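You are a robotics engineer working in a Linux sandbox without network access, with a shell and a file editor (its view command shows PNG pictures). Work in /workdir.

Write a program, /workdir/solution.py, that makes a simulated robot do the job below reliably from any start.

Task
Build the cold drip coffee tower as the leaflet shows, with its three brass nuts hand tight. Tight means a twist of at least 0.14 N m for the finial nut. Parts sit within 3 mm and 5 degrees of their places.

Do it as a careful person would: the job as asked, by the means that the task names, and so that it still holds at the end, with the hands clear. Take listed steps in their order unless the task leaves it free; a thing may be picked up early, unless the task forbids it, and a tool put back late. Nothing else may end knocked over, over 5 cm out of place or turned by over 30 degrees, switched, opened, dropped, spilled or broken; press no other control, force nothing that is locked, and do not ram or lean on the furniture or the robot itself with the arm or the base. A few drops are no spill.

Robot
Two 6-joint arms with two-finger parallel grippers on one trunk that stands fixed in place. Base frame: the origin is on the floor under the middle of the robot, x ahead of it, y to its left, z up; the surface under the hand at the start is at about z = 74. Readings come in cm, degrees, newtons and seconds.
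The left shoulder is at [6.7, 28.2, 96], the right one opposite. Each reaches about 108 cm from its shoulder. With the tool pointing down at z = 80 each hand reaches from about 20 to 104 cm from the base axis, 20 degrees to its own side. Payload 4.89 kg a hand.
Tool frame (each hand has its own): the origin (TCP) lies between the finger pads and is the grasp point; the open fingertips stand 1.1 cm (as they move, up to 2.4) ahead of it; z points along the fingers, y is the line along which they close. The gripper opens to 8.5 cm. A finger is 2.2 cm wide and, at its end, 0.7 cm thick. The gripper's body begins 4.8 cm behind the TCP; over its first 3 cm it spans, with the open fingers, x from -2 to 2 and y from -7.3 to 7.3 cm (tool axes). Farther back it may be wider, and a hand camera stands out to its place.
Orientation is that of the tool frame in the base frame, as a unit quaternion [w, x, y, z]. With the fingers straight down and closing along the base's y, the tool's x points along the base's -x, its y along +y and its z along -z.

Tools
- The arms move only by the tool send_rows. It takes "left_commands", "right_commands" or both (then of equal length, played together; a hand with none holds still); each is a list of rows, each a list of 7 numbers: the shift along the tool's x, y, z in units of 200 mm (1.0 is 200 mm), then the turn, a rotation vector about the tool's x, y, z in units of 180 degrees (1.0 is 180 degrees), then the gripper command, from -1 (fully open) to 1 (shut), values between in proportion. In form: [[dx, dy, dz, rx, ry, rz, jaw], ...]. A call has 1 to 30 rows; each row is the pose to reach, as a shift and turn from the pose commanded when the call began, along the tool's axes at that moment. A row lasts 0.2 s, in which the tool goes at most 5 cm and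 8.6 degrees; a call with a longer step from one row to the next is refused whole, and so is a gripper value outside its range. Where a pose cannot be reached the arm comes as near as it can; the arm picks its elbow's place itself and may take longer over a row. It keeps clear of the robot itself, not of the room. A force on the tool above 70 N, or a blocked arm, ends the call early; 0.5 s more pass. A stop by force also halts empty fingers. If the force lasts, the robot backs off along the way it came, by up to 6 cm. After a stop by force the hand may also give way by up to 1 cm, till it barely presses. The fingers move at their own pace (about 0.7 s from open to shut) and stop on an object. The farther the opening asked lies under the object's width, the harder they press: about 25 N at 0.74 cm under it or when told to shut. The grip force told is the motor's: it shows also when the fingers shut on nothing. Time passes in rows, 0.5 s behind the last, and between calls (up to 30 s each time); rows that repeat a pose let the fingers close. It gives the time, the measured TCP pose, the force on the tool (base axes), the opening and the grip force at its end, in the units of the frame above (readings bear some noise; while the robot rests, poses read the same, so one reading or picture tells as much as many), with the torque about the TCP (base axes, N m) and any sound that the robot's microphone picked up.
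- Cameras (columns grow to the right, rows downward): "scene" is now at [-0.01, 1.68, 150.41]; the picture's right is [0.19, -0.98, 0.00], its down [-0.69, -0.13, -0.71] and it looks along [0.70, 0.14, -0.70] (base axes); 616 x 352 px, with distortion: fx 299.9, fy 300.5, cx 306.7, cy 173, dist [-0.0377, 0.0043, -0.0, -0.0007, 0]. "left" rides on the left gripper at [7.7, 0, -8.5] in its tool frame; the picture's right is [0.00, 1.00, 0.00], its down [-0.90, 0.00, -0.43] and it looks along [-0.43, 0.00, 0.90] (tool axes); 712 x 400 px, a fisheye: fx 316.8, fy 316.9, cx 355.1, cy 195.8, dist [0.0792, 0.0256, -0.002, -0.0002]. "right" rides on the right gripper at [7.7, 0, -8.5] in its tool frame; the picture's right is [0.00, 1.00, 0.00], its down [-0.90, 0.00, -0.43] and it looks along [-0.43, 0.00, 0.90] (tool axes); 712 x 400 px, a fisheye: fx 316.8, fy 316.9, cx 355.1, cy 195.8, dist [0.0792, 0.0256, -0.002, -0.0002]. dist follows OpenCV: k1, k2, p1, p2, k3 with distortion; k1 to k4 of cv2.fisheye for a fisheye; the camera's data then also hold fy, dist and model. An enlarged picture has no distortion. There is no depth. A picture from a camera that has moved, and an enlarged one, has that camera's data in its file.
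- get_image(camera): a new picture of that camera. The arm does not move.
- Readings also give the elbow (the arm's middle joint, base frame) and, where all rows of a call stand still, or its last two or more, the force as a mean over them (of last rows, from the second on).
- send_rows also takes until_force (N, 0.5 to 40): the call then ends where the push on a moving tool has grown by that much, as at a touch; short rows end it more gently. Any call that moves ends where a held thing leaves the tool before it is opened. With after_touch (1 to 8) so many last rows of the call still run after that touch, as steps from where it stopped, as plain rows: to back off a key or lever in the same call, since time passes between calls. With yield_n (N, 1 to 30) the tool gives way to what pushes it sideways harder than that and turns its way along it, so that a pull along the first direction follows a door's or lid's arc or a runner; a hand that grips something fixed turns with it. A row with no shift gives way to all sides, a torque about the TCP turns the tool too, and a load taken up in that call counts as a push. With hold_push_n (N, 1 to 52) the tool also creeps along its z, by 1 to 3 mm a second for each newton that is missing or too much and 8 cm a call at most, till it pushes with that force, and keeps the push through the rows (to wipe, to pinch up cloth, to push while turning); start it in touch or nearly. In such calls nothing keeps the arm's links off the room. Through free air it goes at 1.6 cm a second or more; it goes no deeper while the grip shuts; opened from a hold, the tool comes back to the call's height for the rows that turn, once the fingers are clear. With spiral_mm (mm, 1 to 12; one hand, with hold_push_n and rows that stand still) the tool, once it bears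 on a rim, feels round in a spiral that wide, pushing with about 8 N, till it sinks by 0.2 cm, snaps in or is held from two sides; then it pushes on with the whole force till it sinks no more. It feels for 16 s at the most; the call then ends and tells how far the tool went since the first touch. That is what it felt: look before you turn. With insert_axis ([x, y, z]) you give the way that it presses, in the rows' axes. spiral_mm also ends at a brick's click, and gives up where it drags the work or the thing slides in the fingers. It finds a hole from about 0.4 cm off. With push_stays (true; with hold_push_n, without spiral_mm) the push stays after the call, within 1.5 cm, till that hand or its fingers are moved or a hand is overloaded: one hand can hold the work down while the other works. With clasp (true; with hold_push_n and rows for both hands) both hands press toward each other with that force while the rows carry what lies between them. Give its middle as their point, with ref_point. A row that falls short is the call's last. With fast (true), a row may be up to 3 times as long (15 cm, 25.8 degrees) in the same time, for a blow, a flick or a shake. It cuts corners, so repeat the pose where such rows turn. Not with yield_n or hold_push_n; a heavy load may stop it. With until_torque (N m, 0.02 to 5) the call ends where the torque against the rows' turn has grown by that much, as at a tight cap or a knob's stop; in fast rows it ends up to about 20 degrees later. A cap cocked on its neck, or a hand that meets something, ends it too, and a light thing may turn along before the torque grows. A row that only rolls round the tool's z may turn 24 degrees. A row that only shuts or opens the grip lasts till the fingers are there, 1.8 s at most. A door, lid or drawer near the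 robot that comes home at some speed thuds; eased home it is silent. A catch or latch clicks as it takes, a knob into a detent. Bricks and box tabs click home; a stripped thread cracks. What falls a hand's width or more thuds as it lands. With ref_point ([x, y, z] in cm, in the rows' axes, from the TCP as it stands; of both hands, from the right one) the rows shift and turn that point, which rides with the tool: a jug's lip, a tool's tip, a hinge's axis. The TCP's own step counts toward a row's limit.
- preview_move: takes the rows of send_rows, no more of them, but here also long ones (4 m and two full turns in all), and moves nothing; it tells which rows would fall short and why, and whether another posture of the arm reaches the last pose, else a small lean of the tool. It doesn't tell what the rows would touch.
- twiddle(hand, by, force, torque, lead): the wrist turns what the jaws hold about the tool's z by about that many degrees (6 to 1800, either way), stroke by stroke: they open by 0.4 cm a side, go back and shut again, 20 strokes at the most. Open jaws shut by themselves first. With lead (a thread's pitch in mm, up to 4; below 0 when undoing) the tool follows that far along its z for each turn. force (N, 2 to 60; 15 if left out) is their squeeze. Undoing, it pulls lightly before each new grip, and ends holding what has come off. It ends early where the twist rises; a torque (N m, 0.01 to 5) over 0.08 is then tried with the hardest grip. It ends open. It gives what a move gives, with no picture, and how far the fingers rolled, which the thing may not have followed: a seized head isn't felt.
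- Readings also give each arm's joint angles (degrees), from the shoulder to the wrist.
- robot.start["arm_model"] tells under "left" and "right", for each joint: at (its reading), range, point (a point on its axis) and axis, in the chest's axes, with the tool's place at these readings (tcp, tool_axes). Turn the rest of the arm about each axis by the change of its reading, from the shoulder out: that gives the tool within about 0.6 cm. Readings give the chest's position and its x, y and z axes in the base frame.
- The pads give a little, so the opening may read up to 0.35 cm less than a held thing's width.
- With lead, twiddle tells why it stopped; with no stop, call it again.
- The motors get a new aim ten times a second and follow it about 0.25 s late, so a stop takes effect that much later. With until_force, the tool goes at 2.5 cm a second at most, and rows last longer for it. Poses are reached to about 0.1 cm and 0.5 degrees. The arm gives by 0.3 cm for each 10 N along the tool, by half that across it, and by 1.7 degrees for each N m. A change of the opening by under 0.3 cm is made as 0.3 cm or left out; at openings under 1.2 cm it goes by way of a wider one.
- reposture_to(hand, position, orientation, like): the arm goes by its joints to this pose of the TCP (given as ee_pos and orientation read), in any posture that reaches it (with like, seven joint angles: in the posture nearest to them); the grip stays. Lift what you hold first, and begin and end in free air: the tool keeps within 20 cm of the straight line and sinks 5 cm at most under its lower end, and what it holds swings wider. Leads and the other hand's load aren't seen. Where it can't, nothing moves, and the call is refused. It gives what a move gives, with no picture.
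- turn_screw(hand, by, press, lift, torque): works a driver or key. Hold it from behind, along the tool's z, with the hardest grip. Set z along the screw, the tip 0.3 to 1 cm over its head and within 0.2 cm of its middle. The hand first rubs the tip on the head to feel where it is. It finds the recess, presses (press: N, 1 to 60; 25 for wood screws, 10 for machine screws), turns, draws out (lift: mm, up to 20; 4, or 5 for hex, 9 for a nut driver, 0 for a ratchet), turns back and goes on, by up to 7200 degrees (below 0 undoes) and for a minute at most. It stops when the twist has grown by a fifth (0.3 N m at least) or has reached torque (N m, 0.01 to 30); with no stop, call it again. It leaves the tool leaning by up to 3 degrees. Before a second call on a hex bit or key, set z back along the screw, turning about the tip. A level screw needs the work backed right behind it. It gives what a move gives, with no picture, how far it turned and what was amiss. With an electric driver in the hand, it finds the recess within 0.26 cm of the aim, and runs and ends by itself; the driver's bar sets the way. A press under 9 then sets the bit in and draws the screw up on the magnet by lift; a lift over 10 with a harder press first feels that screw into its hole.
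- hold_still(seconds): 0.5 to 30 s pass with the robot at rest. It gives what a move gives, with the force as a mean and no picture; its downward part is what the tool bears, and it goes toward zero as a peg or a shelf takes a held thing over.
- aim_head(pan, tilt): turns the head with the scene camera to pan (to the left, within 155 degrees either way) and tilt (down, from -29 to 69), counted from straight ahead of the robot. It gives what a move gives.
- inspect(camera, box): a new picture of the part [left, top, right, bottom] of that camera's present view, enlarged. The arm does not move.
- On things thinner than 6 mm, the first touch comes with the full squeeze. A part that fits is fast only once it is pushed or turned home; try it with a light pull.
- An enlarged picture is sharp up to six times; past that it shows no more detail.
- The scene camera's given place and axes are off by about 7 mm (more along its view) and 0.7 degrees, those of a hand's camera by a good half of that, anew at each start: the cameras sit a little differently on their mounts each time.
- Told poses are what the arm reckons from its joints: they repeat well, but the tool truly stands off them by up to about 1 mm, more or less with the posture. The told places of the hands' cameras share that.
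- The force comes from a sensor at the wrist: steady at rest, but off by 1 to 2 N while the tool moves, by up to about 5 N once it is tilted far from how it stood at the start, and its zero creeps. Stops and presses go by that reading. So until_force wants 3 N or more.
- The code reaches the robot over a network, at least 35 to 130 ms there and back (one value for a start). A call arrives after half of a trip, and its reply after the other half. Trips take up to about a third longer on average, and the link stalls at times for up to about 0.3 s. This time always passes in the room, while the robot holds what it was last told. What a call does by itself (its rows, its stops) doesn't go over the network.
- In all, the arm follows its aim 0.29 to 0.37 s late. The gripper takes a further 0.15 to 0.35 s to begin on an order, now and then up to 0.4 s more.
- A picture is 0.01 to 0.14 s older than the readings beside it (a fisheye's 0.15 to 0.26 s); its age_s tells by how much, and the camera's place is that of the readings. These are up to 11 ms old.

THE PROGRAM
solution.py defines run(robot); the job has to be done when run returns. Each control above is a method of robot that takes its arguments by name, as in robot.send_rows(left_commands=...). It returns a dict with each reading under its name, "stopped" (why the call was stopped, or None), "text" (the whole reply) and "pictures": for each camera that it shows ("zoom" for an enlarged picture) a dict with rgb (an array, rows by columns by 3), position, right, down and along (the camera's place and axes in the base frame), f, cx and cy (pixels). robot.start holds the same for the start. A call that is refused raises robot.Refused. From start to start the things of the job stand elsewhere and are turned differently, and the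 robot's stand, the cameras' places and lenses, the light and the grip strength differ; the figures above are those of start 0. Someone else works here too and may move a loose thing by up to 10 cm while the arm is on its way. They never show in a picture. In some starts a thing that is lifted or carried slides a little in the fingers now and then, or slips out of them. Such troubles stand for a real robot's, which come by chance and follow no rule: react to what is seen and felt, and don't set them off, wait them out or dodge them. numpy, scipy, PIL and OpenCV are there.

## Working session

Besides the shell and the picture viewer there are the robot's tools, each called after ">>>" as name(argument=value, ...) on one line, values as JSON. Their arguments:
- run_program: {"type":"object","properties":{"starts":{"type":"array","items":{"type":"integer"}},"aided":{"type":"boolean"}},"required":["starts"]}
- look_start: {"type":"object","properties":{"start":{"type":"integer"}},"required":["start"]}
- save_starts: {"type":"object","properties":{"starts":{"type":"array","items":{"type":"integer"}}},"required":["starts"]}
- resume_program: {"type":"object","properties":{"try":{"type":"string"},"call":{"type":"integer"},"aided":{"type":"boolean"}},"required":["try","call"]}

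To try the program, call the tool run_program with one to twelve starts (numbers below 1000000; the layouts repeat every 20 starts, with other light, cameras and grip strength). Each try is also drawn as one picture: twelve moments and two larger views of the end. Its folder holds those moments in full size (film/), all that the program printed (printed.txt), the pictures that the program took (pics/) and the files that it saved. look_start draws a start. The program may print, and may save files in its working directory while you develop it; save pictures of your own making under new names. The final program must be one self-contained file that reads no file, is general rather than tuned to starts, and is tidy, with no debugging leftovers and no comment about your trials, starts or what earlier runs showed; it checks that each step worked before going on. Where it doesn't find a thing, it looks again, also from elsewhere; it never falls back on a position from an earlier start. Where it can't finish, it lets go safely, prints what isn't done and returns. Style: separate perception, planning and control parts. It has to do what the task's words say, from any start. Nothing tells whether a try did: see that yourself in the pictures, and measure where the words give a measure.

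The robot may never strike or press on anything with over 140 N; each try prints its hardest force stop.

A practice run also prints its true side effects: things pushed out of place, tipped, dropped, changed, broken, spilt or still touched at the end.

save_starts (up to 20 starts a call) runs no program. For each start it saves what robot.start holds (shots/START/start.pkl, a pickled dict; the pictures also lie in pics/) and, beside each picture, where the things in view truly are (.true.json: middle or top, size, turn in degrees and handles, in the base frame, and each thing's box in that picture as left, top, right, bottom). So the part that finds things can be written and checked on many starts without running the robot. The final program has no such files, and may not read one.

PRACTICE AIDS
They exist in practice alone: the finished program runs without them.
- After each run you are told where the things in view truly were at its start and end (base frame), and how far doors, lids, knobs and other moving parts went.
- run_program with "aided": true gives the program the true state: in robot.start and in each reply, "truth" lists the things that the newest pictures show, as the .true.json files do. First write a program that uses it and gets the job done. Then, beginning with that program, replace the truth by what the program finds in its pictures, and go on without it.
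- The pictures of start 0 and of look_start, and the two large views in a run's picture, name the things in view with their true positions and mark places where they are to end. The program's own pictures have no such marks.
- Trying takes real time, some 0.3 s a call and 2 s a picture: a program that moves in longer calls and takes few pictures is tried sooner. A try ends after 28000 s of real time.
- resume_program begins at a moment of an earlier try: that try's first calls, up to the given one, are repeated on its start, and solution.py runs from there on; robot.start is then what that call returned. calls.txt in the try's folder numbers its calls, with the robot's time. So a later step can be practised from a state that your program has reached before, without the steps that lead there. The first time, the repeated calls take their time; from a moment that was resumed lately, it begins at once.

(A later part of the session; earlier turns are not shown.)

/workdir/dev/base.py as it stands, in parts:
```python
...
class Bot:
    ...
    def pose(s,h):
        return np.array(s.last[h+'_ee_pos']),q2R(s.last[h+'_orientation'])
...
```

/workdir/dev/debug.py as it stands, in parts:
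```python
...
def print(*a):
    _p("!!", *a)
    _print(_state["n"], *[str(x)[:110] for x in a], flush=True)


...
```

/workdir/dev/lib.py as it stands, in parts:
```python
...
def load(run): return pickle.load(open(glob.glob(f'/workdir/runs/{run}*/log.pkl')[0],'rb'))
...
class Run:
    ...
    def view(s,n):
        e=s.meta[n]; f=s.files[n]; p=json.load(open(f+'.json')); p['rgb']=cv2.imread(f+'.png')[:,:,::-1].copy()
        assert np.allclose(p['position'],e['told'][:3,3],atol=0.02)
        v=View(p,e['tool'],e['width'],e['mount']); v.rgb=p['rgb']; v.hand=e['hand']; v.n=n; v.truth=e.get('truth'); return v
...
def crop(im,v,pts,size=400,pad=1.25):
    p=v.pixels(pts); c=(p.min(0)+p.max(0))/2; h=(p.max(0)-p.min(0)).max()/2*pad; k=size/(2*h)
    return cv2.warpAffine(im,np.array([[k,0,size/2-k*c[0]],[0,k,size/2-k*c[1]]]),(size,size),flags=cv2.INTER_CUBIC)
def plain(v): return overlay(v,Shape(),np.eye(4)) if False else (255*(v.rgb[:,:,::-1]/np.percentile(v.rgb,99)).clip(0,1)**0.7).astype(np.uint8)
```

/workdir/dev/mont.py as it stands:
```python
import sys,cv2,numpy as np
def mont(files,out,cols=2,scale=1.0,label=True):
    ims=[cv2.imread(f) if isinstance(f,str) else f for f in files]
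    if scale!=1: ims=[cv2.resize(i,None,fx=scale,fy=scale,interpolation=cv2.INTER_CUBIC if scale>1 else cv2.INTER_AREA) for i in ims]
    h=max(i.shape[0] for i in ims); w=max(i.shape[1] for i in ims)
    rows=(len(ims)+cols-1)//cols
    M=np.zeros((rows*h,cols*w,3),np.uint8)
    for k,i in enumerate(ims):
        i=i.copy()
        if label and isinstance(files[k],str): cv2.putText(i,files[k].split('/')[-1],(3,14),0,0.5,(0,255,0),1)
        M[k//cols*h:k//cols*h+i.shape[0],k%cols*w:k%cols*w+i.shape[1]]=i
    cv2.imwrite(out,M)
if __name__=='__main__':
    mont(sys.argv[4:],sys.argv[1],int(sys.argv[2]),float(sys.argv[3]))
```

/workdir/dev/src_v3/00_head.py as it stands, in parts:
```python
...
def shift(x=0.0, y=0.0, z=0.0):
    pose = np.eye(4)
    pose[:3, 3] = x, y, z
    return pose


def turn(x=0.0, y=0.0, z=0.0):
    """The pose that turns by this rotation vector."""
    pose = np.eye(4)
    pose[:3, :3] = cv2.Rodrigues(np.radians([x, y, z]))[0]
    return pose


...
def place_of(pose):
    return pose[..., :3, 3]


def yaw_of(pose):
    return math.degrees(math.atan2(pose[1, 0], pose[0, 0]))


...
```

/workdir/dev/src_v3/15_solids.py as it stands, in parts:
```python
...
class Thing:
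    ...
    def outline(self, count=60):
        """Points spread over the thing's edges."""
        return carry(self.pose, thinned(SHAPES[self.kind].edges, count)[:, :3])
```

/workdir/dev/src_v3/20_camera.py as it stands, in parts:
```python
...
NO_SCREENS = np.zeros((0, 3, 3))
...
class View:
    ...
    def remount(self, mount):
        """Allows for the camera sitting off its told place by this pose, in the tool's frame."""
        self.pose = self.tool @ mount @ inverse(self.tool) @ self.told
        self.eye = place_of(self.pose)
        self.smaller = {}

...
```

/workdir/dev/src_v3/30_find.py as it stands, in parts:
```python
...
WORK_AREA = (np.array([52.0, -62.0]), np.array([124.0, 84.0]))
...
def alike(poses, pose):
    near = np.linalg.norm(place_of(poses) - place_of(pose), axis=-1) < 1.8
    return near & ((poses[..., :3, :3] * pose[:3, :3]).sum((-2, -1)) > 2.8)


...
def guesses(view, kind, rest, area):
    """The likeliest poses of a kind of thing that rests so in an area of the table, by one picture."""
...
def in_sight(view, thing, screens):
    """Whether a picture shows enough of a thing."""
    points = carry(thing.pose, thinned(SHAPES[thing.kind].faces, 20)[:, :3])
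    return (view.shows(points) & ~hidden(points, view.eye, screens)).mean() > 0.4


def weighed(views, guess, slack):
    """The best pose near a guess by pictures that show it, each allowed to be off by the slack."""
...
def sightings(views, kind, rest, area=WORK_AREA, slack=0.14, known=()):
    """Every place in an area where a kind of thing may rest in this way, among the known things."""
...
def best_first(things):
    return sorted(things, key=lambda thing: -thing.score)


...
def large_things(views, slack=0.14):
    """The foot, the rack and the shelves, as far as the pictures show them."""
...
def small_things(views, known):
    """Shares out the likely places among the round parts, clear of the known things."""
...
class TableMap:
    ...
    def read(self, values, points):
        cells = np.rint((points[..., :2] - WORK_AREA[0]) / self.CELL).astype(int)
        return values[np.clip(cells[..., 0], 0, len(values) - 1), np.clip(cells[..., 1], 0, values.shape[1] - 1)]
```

View /tmp/m.png

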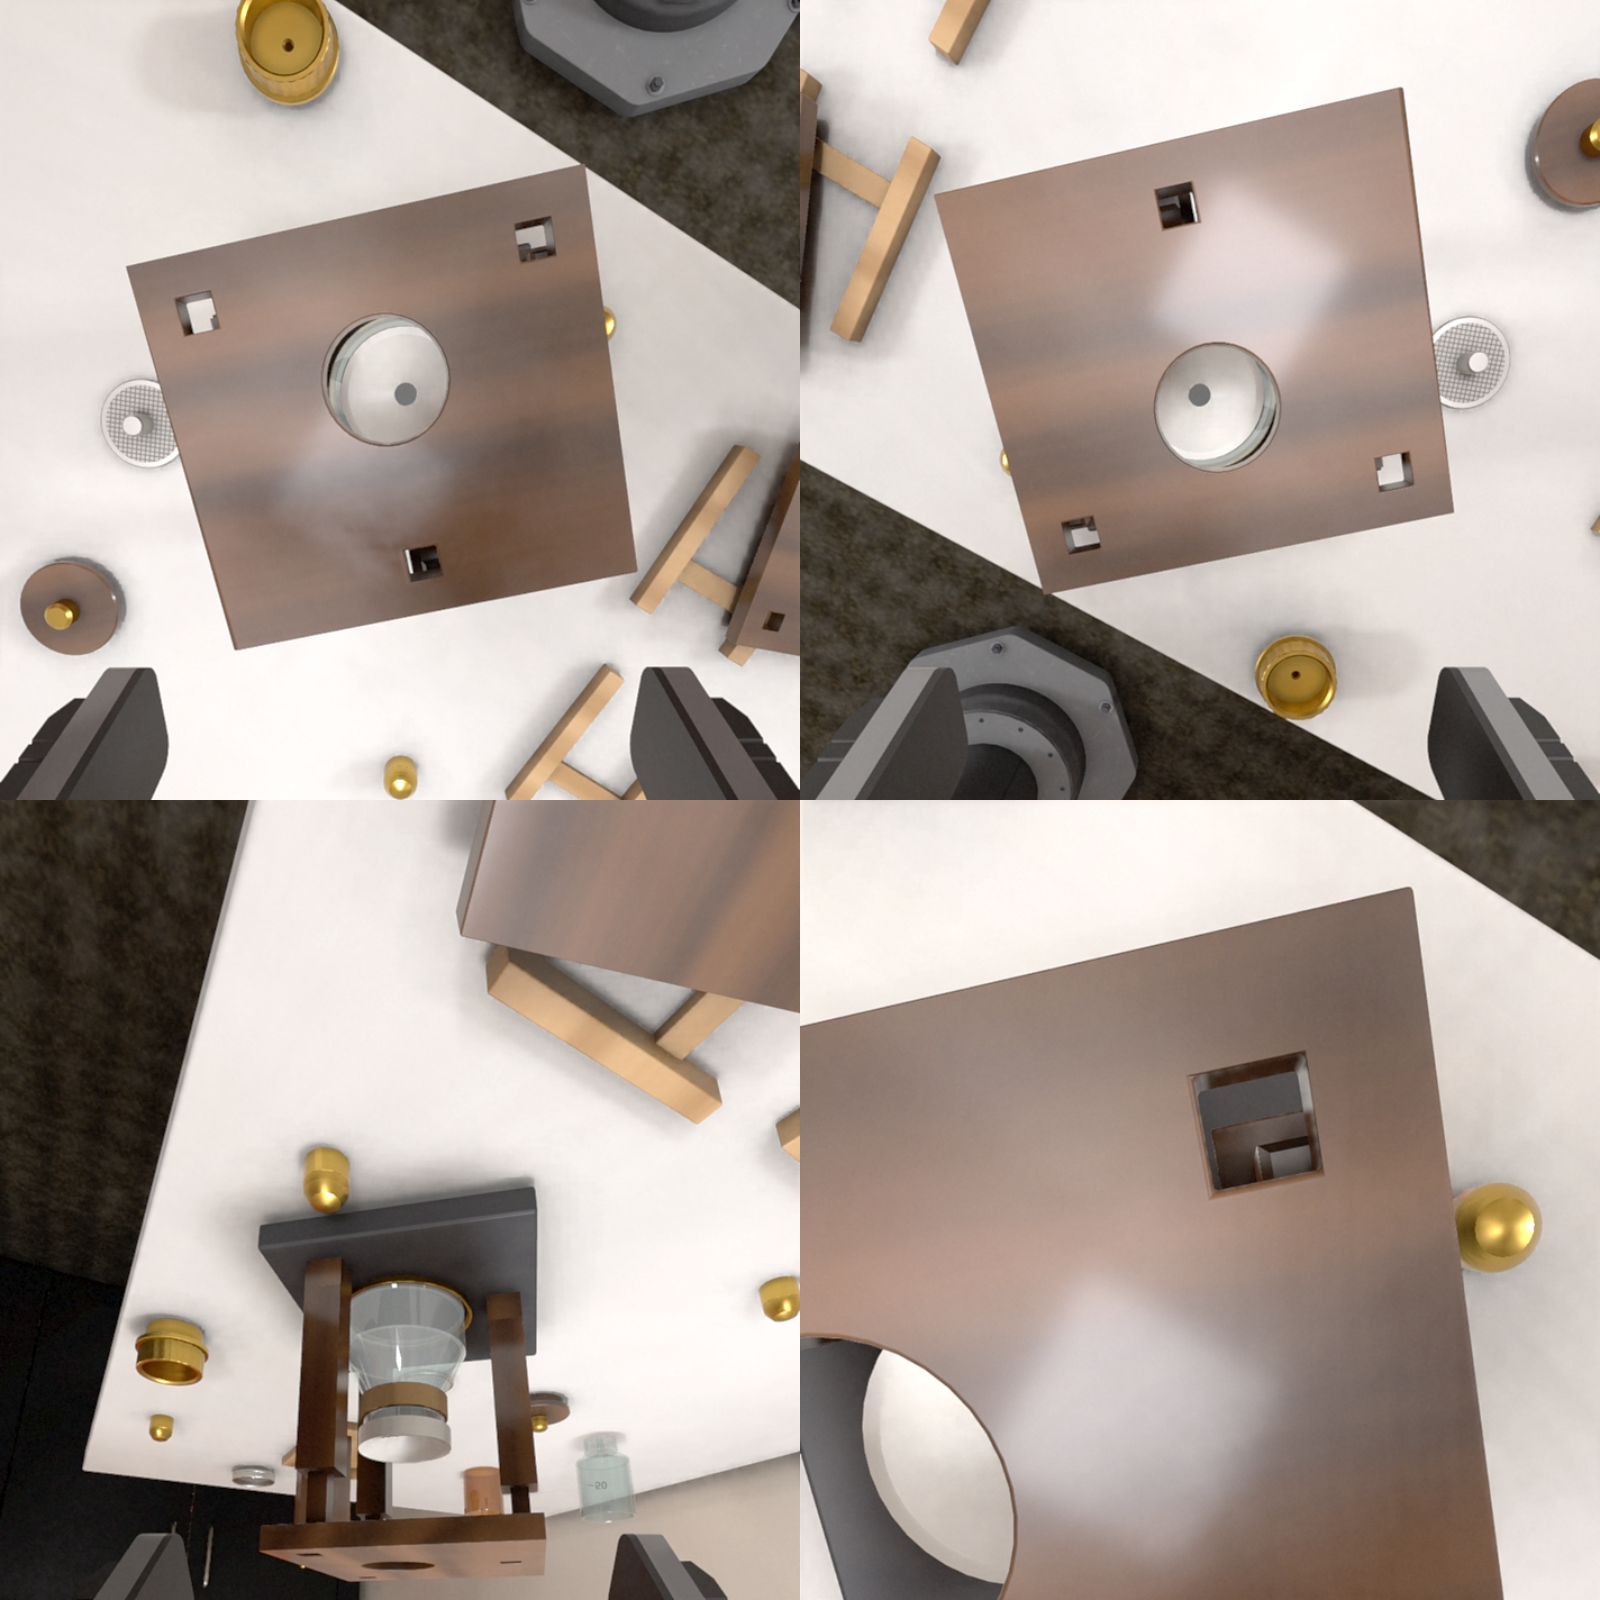

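```bash
cd /workdir; for f in runs/0*/debug.txt; do if grep -q "left the tool\|slipped" $f; then echo "== $f"; grep -B9 -A6 "slipped" $f | grep "FIT\|PARK\|left the tool\|slipped\|search\|strayed\|carry\|held" | cut -c1-170; fi; done 2>/dev/null | head -120
```

```text
== runs/015_start1/debug.txt
== runs/017_start0/debug.txt
   STOP 283 send_rows stopped in row 6 (left hand): the held thing left the tool; the commanded pose is now the measured one
!! Setback: the spreader slipped out of the fingers
   search spreader from [ 63.69 -21.61  84.4 ]
   STOP 385 send_rows stopped in row 15 (left hand): the held thing left the tool; the commanded pose is now the measured one
!! Setback: the shelf slipped out of the fingers
   search shelf from [ 98.75  21.7  104.65]
   STOP 547 send_rows stopped in row 13 (left hand): the held thing left the tool; the commanded pose is now the measured one
!! Setback: the nut slipped out of the fingers
   search nut from [64.42 25.71 85.01]
== runs/017_start1/debug.txt
   STOP 364 send_rows stopped in row 9 (left hand): the held thing left the tool; the commanded pose is now the measured one
!! Setback: the nut slipped out of the fingers
   search nut from [66.29 38.45 85.37]
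   STOP 400 send_rows stopped in row 9 (left hand): the held thing left the tool; the commanded pose is now the measured one
!! Setback: the nut slipped out of the fingers
   search nut from [68.29 17.62 91.77]
   STOP 542 send_rows stopped in row 22 (left hand): the held thing left the tool; the commanded pose is now the measured one
!! Setback: the nut slipped out of the fingers
   search nut from [65.51 17.62 86.13]
   STOP 579 send_rows stopped in row 16 (right hand): the held thing left the tool; the commanded pose is now the measured one
!! Setback: the nut slipped out of the fingers
   search nut from [ 76.94 -31.05  86.35]
== runs/017_start11/debug.txt
   STOP 432 send_rows stopped in row 20 (left hand): the held thing left the tool; the commanded pose is now the measured one
!! Setback: the nut slipped out of the fingers
   search nut from [ 72.71 -10.38 101.51]
== runs/018_start1/debug.txt
   STOP 364 send_rows stopped in row 9 (left hand): the held thing left the tool; the commanded pose is now the measured one
!! end the nut slipped out of the fingers
== runs/023_start1/debug.txt
[434 t=1181 cpu=58] FIT nut right pitch 15 from [ 77.96 -15.06  74.  ] to [ 77.13  -2.08 100.77]
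   STOP 442 send_rows stopped in row 17 (right hand): the held thing left the tool; the commanded pose is now the measured one
!! Setback: the nut slipped out of the fingers
   search nut from [ 78.76 -12.35 105.46]
   strayed nut [445, 449, 452] ['at [78.08 -8.99 75.3 ] tilt 0 score 0.37', 'at [78.34 -8.85 75.08] tilt 90 score 0.32', 'at [77.86 -9.01 75.08] tilt 90 score 0.30']
[456 t=1244 cpu=62] PARK nut right pitch 0 from [ 78.2  -10.16  75.08] to [ 78.4 -16.4  74. ]
== runs/023_start10/debug.txt
== runs/024_start22/debug.txt
[586 t=1643 cpu=66] FIT lid right pitch 15 from [ 66.56 -36.2   74.  ] to [ 72.83   6.24 108.8 ]
   STOP 593 send_rows stopped in row 19 (right hand): the held thing left the tool; the commanded pose is now the measured one
!! Setback: the lid slipped out of the fingers
   search lid from [ 80.16 -11.08  85.3 ]
   strayed lid [596, 600, 603] ['at [ 80.36 -10.74  75.4 ] tilt 0 score 0.40']
[607 t=1700 cpu=68] FIT lid right pitch 15 from [ 80.42 -10.69  74.  ] to [ 72.83   6.24 108.8 ]
== runs/024_start24/debug.txt
[133 t=377 cpu=43] FIT long column right pitch 15 from [ 82.67 -17.66  75.  ] to [71.75 21.76 76.  ]
   STOP 141 send_rows stopped in row 13 (right hand): the held thing left the tool; the commanded pose is now the measured one
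!! Setback: the long column slipped out of the fingers
   search long column from [79.68  6.67 79.52]
   strayed long column [146, 150, 153] ['at [83.27  3.85 75.04] tilt 90 score 0.38', 'at [83.27  3.85 75.04] tilt 90 score 0.38', 'at [82.36  1.29 75.04] tilt 89 score 0.
[158 t=472 cpu=64] PARK long column left pitch -90 from [81.   -2.91 75.1 ] to [80.8  57.95 75.  ]
[258 t=748 cpu=88] FIT filter holder left pitch 0 from [67.   57.86 74.  ] to [74.33 16.03 87.5 ]
   STOP 266 send_rows stopped in row 21 (left hand): the held thing left the tool; the commanded pose is now the measured one
!! Setback: the filter holder slipped out of the fingers
   search filter holder from [75.81 32.43 92.29]
   strayed filter holder [269, 273, 277] ['at [76.17 32.61 75.55] tilt 0 score 0.61']
[280 t=805 cpu=90] FIT filter holder left pitch 0 from [76.21 32.57 74.  ] to [74.33 16.03 87.5 ]
== runs/029_start33/debug.txt
== runs/029_start37/debug.txt
[169 t=450 cpu=43] FIT shelf left pitch 0 from [86.07 23.82 75.53] to [73.76  0.74 87.8 ]
   STOP 180 send_rows stopped in row 27 (left hand): the held thing left the tool; the commanded pose is now the measured one
!! Setback: the shelf slipped out of the fingers
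   search shelf from [73.77  0.73 94.54]
   strayed shelf [183, 187, 190] ['at [68.2   0.94 76.64] tilt 2 score 0.19']
[193 t=521 cpu=49] FIT shelf left pitch 0 from [69.7  30.   75.04] to [73.86  0.76 87.8 ]
== runs/029_start39/debug.txt
```

```bash
cd /workdir; cat > /tmp/a.py <<'E'
exec(open('/workdir/dev/lib.py').read())
R=Run(29,33)
ns=list(R.meta)[:30]; print(ns)
mounts={R.meta[n]['hand']:R.meta[n]['mount'] for n in R.meta}
def stock_views(R,k):
    vs=[R.view(n) for n in list(R.meta)[:k] if R.view(n).size[0]>R.view(n).size[1]]
    for v in vs: v.remount(mounts[v.hand])
    return vs
vs=stock_views(R,24); print([v.n for v in vs])
for t in sightings(vs,'full rack',np.eye(4))[:4]: print(place_of(t.pose),yaw_of(t.pose),t.score)
true=shift(82.55,-9.2,74)@turn(z=-82)
for y in (0,180):
    g=Thing('full rack',true@turn(z=y)); t=weighed([v for v in vs if in_sight(v,g,NO_SCREENS)],g,0.14); print(y,place_of(t.pose),yaw_of(t.pose),t.score)
ims=[crop(plain(v),v,Thing('full rack',true).outline(),500) for v in vs if in_sight(v,Thing('full rack',true),NO_SCREENS)]
mont(ims,'/tmp/m.png',3)
E
python /tmp/a.py; head -4 runs/029_start33/debug.txt | cut -c1-400
```

```text
[4, 8, 11, 15, 18, 22, 25, 28, 30, 32, 34, 38, 41, 44, 46, 49, 54, 58, 62, 66, 70, 74, 77, 81, 84, 88, 91, 97, 104, 106]
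[]
0 [ 81.57 -10.18  74.  ] -86.0 0.0
180 [ 81.57 -10.18  74.  ] 93.99999999999999 0.0
   mount [25, 28, 30, 32, 34] [ 0.3  -0.02 -0.13  0.15 -0.23  0.25] foot [79.96 24.42 74.01] 101.40 score 0.65
   mount [38, 41, 44, 46, 49] [ 0.26 -0.08 -0.88 -0.04 -0.23 -0.15] foot [79.98 24.53 73.97] 101.42 score 0.62
stock foot[80. 24.]0.71 rack[82. -9.]1.00 shelf[73. 43.]0.86 shelf[91. 43.]0.63 carafe[89. 62.]0.47 funnel[79. 57.]0.46 filter[69. 63.]0.57 filter[65. 30.]0.58 barrel[ 99. -10.]0.36 spread[ 77. -24.]0.27 nut[100.  22.]0.69 nut[63. 11.]0.65 nut[66.  7.]0.64 valve[105.   9.]0.56 water [80.  5.]0.25 lid[92.  5.]0.57
[88 t=276 cpu=117] PARK filter disc left pitch 15 from [65.2  29.96 74.  ] to [68.8 -2.  74. ]Traceback (most recent call last):
  File "/tmp/a.py", line 15, in <module>
    mont(ims,'/tmp/m.png',3)
    ~~~~^^^^^^^^^^^^^^^^^^^^
  File "/workdir/dev/mont.py", line 5, in mont
    h=max(i.shape[0] for i in ims); w=max(i.shape[1] for i in ims)
ValueError: max() iterable argument is empty
```

View /tmp/m.png

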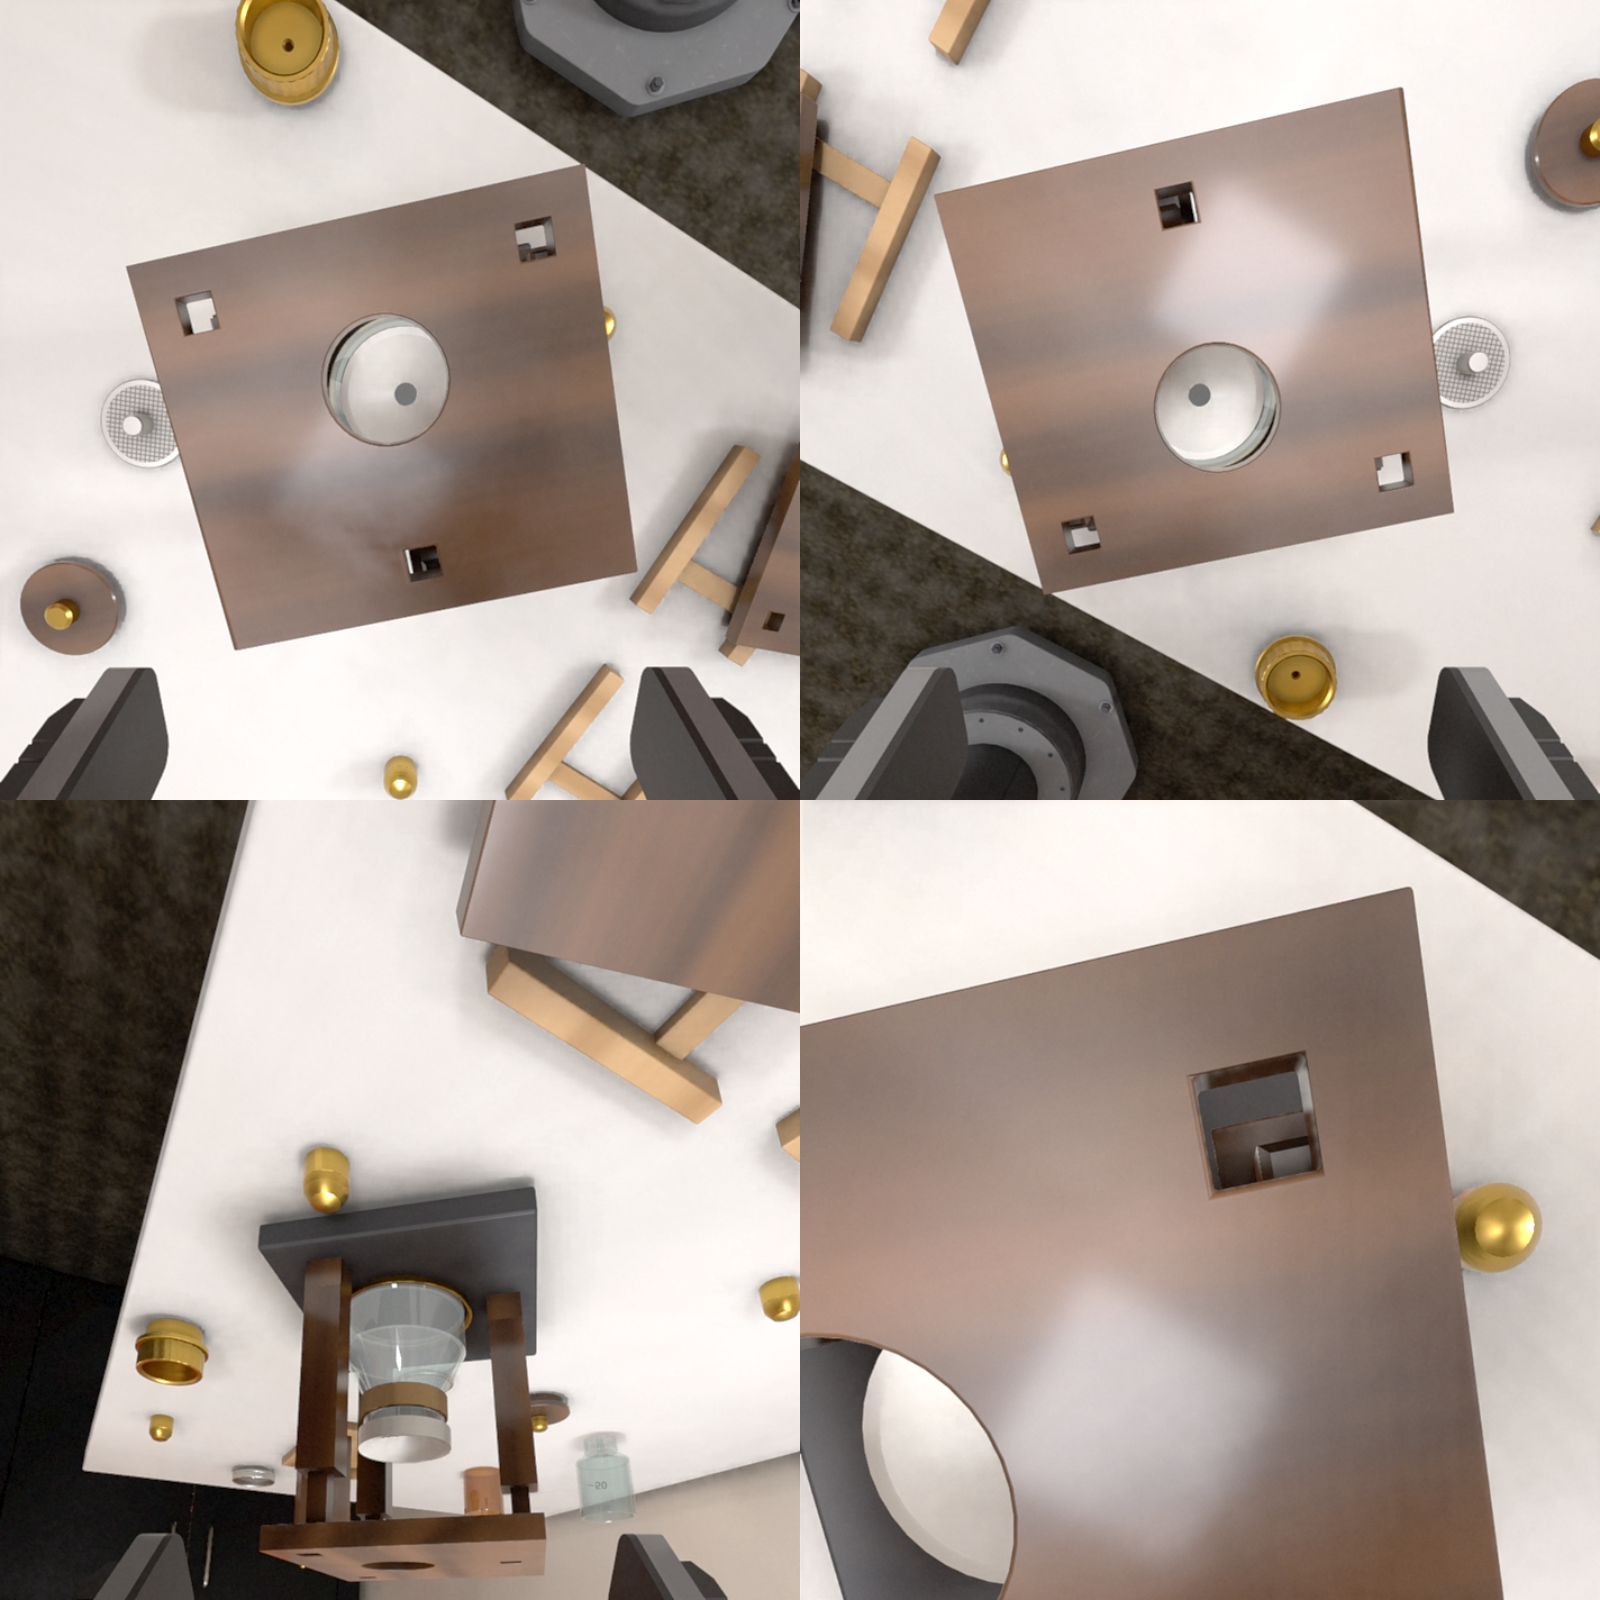

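```bash
cd /workdir; cat >> dev/lib.py <<'E'
def stock_views(R,which=None):
    mounts={R.meta[n]['hand']:R.meta[n]['mount'] for n in R.meta}
    first=min(e['n'] for e in R.log if e['what']=='state')
    vs=[R.view(n) for n in R.meta if n<=first and abs(R.meta[n]['told'][2,3]-116)<0.3 and abs(R.meta[n]['told'][0,3]-83)<0.3]
    for v in vs: v.remount(mounts[v.hand])
    return vs
E
cat > /tmp/a.py <<'E'
exec(open('/workdir/dev/lib.py').read())
R=Run(29,33)
vs=stock_views(R); print([v.n for v in vs])
true=shift(82.55,-9.2,74)@turn(z=-82)
for some in (vs[:6],vs):
  for t in sightings(some,'full rack',np.eye(4))[:4]: print(place_of(t.pose),yaw_of(t.pose),t.score)
  for y in (0,180):
    g=Thing('full rack',true@turn(z=y)); t=weighed([v for v in some if in_sight(v,g,NO_SCREENS)],g,0.14); print(' true',y,place_of(t.pose),yaw_of(t.pose),t.score)
  th=large_things(some); th+=small_things(some,th); print([(t.kind,place_of(t.pose)[:2].round().tolist(),round(float(t.score),2)) for t in th])
ims=[crop(plain(v),v,Thing('full rack',true).outline(),450) for v in vs if in_sight(v,Thing('full rack',true),NO_SCREENS)]
mont(ims,'/tmp/m.png',3)
E
python /tmp/a.py
```

```text
[4, 8, 11, 15, 18, 22, 54, 58, 62, 66, 70, 74, 77, 81, 84, 88]
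[81.68 -4.04 74.  ] -82.00000000000003 0.20453179667439386
[82.5 -9.3 74. ] -86.0 0.15883975485395838
[81.86 -4.12 74.  ] 97.00000000000001 0.15545486299382882
 true 0 [82.55 -9.2  74.  ] -82.0 0.38306240893973104
 true 180 [82.55 -9.2  74.  ] 98.0 0.26962900050238287
[('foot', [80.0, 25.0], 0.68), ('full rack', [82.0, -4.0], 0.2), ('shelf', [73.0, 43.0], 0.86), ('shelf', [91.0, 43.0], 0.6), ('carafe', [89.0, 62.0], 0.45), ('funnel', [79.0, 57.0], 0.41), ('filter holder', [69.0, 63.0], 0.52), ('filter disc', [65.0, 30.0], 0.55), ('barrel', [99.0, -10.0], 0.33), ('spreader', [77.0, -24.0], 0.27), ('nut', [100.0, 22.0], 0.68), ('nut', [63.0, 11.0], 0.65), ('nut', [66.0, 7.0], 0.62), ('valve', [105.0, 9.0], 0.55), ('lid', [92.0, 5.0], 0.56)]
[82.46 -9.2  74.  ] 98.0 0.2700888118131322
[81.72 -4.12 74.  ] -81.00000000000001 0.22370815310509878
[82.64 -9.48 74.  ] -86.0 0.15866459523331036
[81.72 -4.08 74.  ] 98.0 0.1523657393239626
 true 0 [82.55 -9.2  74.  ] -82.0 0.3899226952441241
 true 180 [82.55 -9.2  74.  ] 98.0 0.2648645153633944
[('foot', [80.0, 24.0], 0.71), ('full rack', [82.0, -9.0], 0.27), ('shelf', [73.0, 43.0], 0.86), ('shelf', [91.0, 43.0], 0.63), ('carafe', [89.0, 62.0], 0.47), ('funnel', [79.0, 57.0], 0.46), ('filter holder', [69.0, 63.0], 0.57), ('filter disc', [65.0, 30.0], 0.58), ('barrel', [99.0, -10.0], 0.36), ('spreader', [77.0, -24.0], 0.27), ('nut', [100.0, 22.0], 0.69), ('nut', [63.0, 11.0], 0.65), ('nut', [66.0, 7.0], 0.64), ('valve', [105.0, 9.0], 0.56), ('water glass', [80.0, 5.0], 0.25), ('lid', [92.0, 5.0], 0.57)]
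```

View /tmp/m.png

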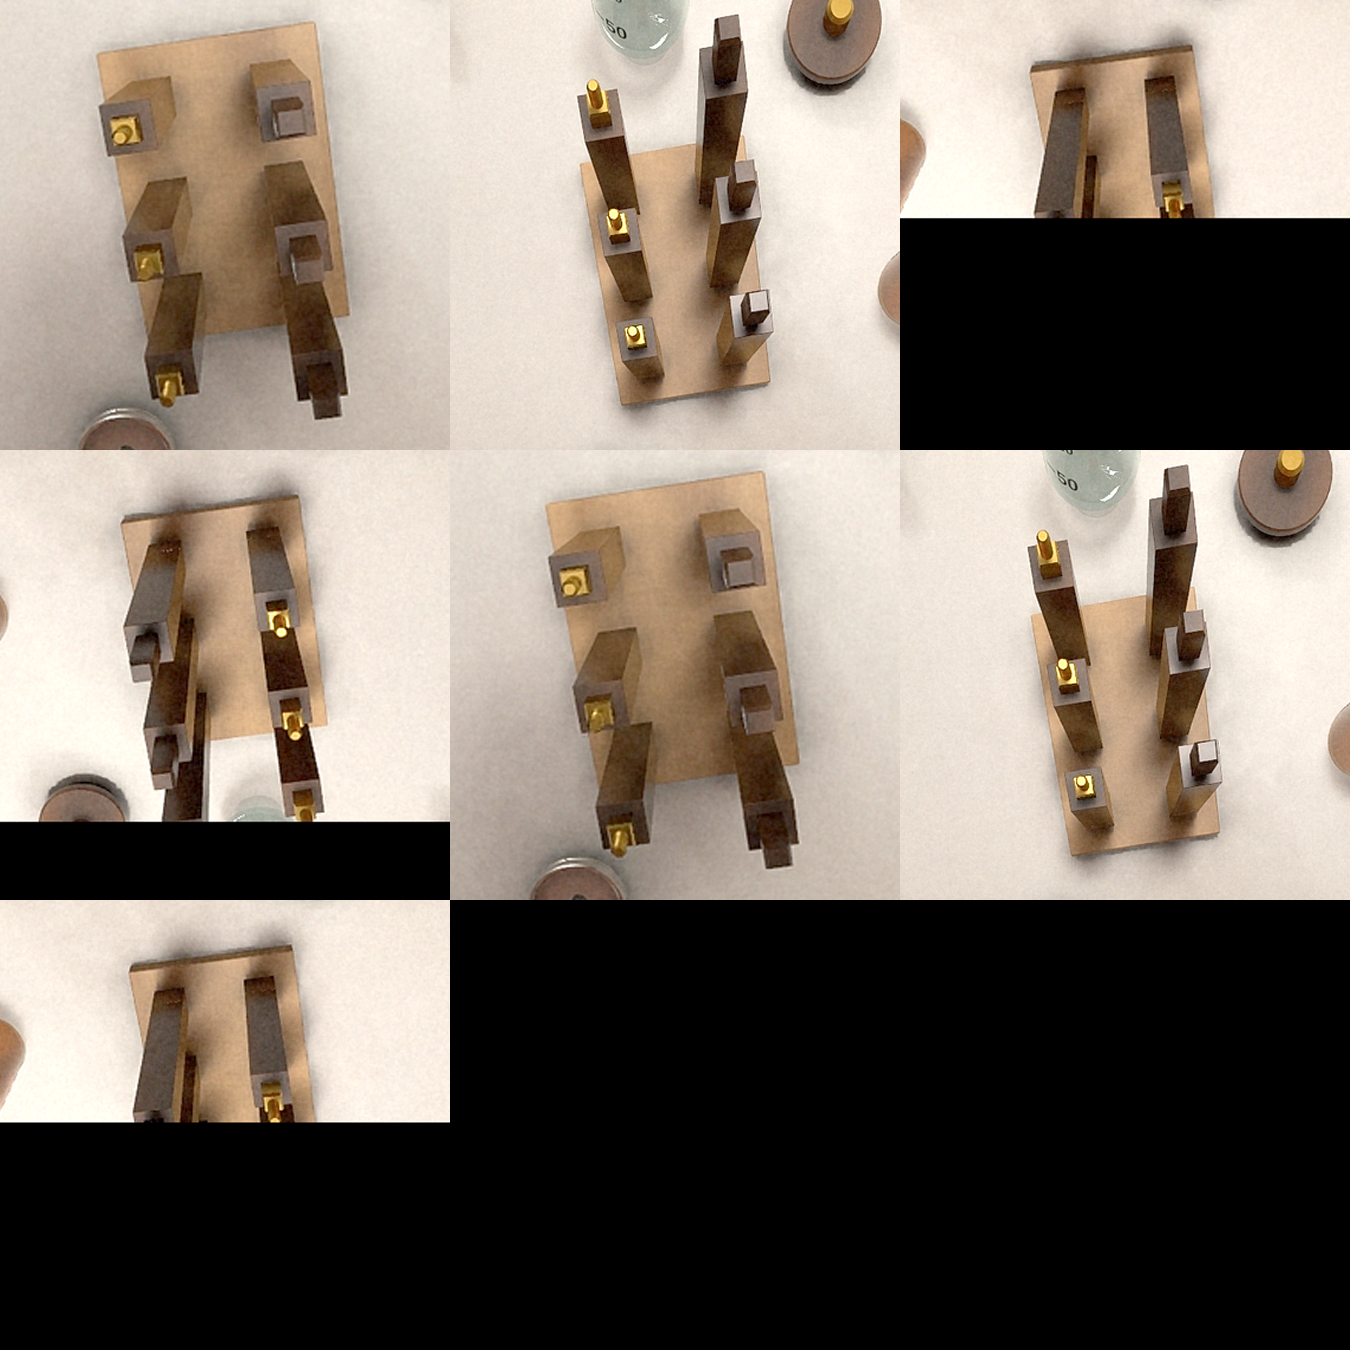

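```bash
cd /workdir; cat > /tmp/a.py <<'E'
exec(open('/workdir/dev/lib.py').read())
from collections import defaultdict
S=defaultdict(list)
for d in glob.glob('runs/02[349]_*'):
    if d.endswith('029_start33'): continue
    for e in pickle.load(open(d+'/log.pkl','rb')):
        if e['what']=='standing' and e['kind']!='foot': S[e['kind'],e['built']].append(e['score'])
for k,v in sorted(S.items()): print(k,len(v),np.round(np.sort(v)[:4],2),np.round(np.median(v),2))
for d in sorted(glob.glob('runs/02[349]_*')):
    run,start=int(d[5:8]),int(d.split('start')[1]); R=Run(run,start); vs=stock_views(R)[:6]
    t0=time.time(); f=sightings(vs,'full rack',np.eye(4))
    g=Thing('full rack',f[0].pose@turn(z=180)); fl=weighed([v for v in vs if in_sight(v,g,NO_SCREENS)],g,0.14)
    gs=best_first(x for v in vs for x in guesses(v,'full rack',np.eye(4),WORK_AREA))
    rank=[i for i,x in enumerate(gs) if alike(x.pose,f[0].pose)][:3]
    print(start,[round(float(t.score),2) for t in f[:3]],'flip',round(float(fl.score),2),'rank',rank,[round(float(x.score),2) for x in gs[:3]],round(time.time()-t0,1))
E
python /tmp/a.py
```

```text
('barrel', False) 27 [0.68 0.7  0.73 0.74] 0.79
('barrel', True) 19 [0.67 0.71 0.72 0.75] 0.77
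('carafe', False) 21 [0.   0.7  0.77 0.77] 0.81
('carafe', True) 19 [0.67 0.69 0.7  0.73] 0.77
('filter disc', False) 31 [0.84 0.85 0.87 0.88] 0.9
('filter disc', True) 19 [0.86 0.89 0.89 0.9 ] 0.92
('filter holder', False) 21 [0.88 0.9  0.91 0.91] 0.95
('filter holder', True) 19 [0.84 0.85 0.85 0.86] 0.89
('funnel', False) 21 [0.43 0.78 0.85 0.93] 0.95
('funnel', True) 19 [0.77 0.77 0.8  0.81] 0.94
('lid', False) 26 [0.91 0.91 0.92 0.93] 0.95
('lid', True) 18 [0.93 0.94 0.94 0.94] 0.96
('long column', False) 67 [0.11 0.53 0.71 0.72] 0.95
('long column', True) 57 [0.74 0.8  0.82 0.84] 0.92
('nut', False) 92 [0.11 0.57 0.88 0.91] 0.98
('nut', True) 108 [0.78 0.8  0.87 0.87] 0.96
('shelf', False) 78 [0.42 0.63 0.68 0.72] 0.9
('shelf', True) 260 [0.63 0.66 0.67 0.68] 0.89
('spreader', False) 21 [0.84 0.9  0.92 0.92] 0.95
('spreader', True) 19 [0.9  0.9  0.91 0.91] 0.95
('studded column', False) 63 [0.79 0.81 0.82 0.83] 0.88
('studded column', True) 57 [0.75 0.79 0.8  0.81] 0.87
('valve', False) 26 [0.72 0.76 0.79 0.79] 0.82
('valve', True) 18 [0.74 0.75 0.75 0.78] 0.8
('water glass', False) 34 [0.41 0.43 0.43 0.44] 0.52
('water glass', True) 18 [0.43 0.44 0.48 0.48] 0.51
1 [0.31, 0.21, 0.14] flip 0.2 rank [0] [0.16, 0.15, 0.15] 3.1
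10 [0.29, 0.2, 0.14] flip 0.2 rank [1] [0.19, 0.19, 0.11] 3.5
11 [0.38, 0.25, 0.2] flip 0.28 rank [0, 1, 17] [0.2, 0.18, 0.16] 3.5
3 [0.41, 0.16] flip 0.33 rank [0, 1, 4] [0.24, 0.22, 0.18] 4.0
22 [0.35, 0.23, 0.17] flip 0.23 rank [1, 4, 13] [0.17, 0.16, 0.15] 1.8
24 [0.38, 0.3, 0.17] flip 0.3 rank [0, 3, 10] [0.25, 0.23, 0.23] 3.3
25 [0.42, 0.3, 0.15] flip 0.31 rank [0] [0.2, 0.15, 0.13] 3.4
26 [0.34, 0.24] flip 0.24 rank [0, 2, 3] [0.29, 0.2, 0.18] 4.0
27 [0.39, 0.27, 0.17] flip 0.25 rank [0, 2, 9] [0.24, 0.22, 0.2] 3.2
28 [0.38, 0.26, 0.18] flip 0.25 rank [2, 6, 10] [0.24, 0.2, 0.19] 3.9
29 [0.35, 0.25, 0.2] flip 0.22 rank [0, 4, 10] [0.23, 0.2, 0.19] 3.3
32 [0.37, 0.36, 0.24] flip 0.27 rank [1, 2, 10] [0.31, 0.28, 0.25] 3.6
33 [0.2, 0.16, 0.16] flip 0.14 rank [7, 9, 22] [0.19, 0.18, 0.17] 3.1
34 [0.38, 0.28, 0.16] flip 0.27 rank [1, 22] [0.23, 0.21, 0.17] 3.1
35 [0.37, 0.27, 0.23] flip 0.25 rank [2, 4, 14] [0.19, 0.18, 0.17] 3.3
36 [0.31, 0.24, 0.18] flip 0.23 rank [0, 1, 6] [0.25, 0.23, 0.19] 3.7
37 [0.37, 0.17, 0.15] flip 0.26 rank [1, 9, 15] [0.22, 0.22, 0.22] 3.7
38 [0.41, 0.31, 0.19] flip 0.28 rank [0, 1, 5] [0.25, 0.2, 0.2] 3.7
39 [0.39, 0.27, 0.17] flip 0.29 rank [1, 4, 5] [0.2, 0.19, 0.19] 3.6
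40 [0.4, 0.25, 0.21] flip 0.29 rank [0, 2, 10] [0.23, 0.22, 0.2] 3.6
```

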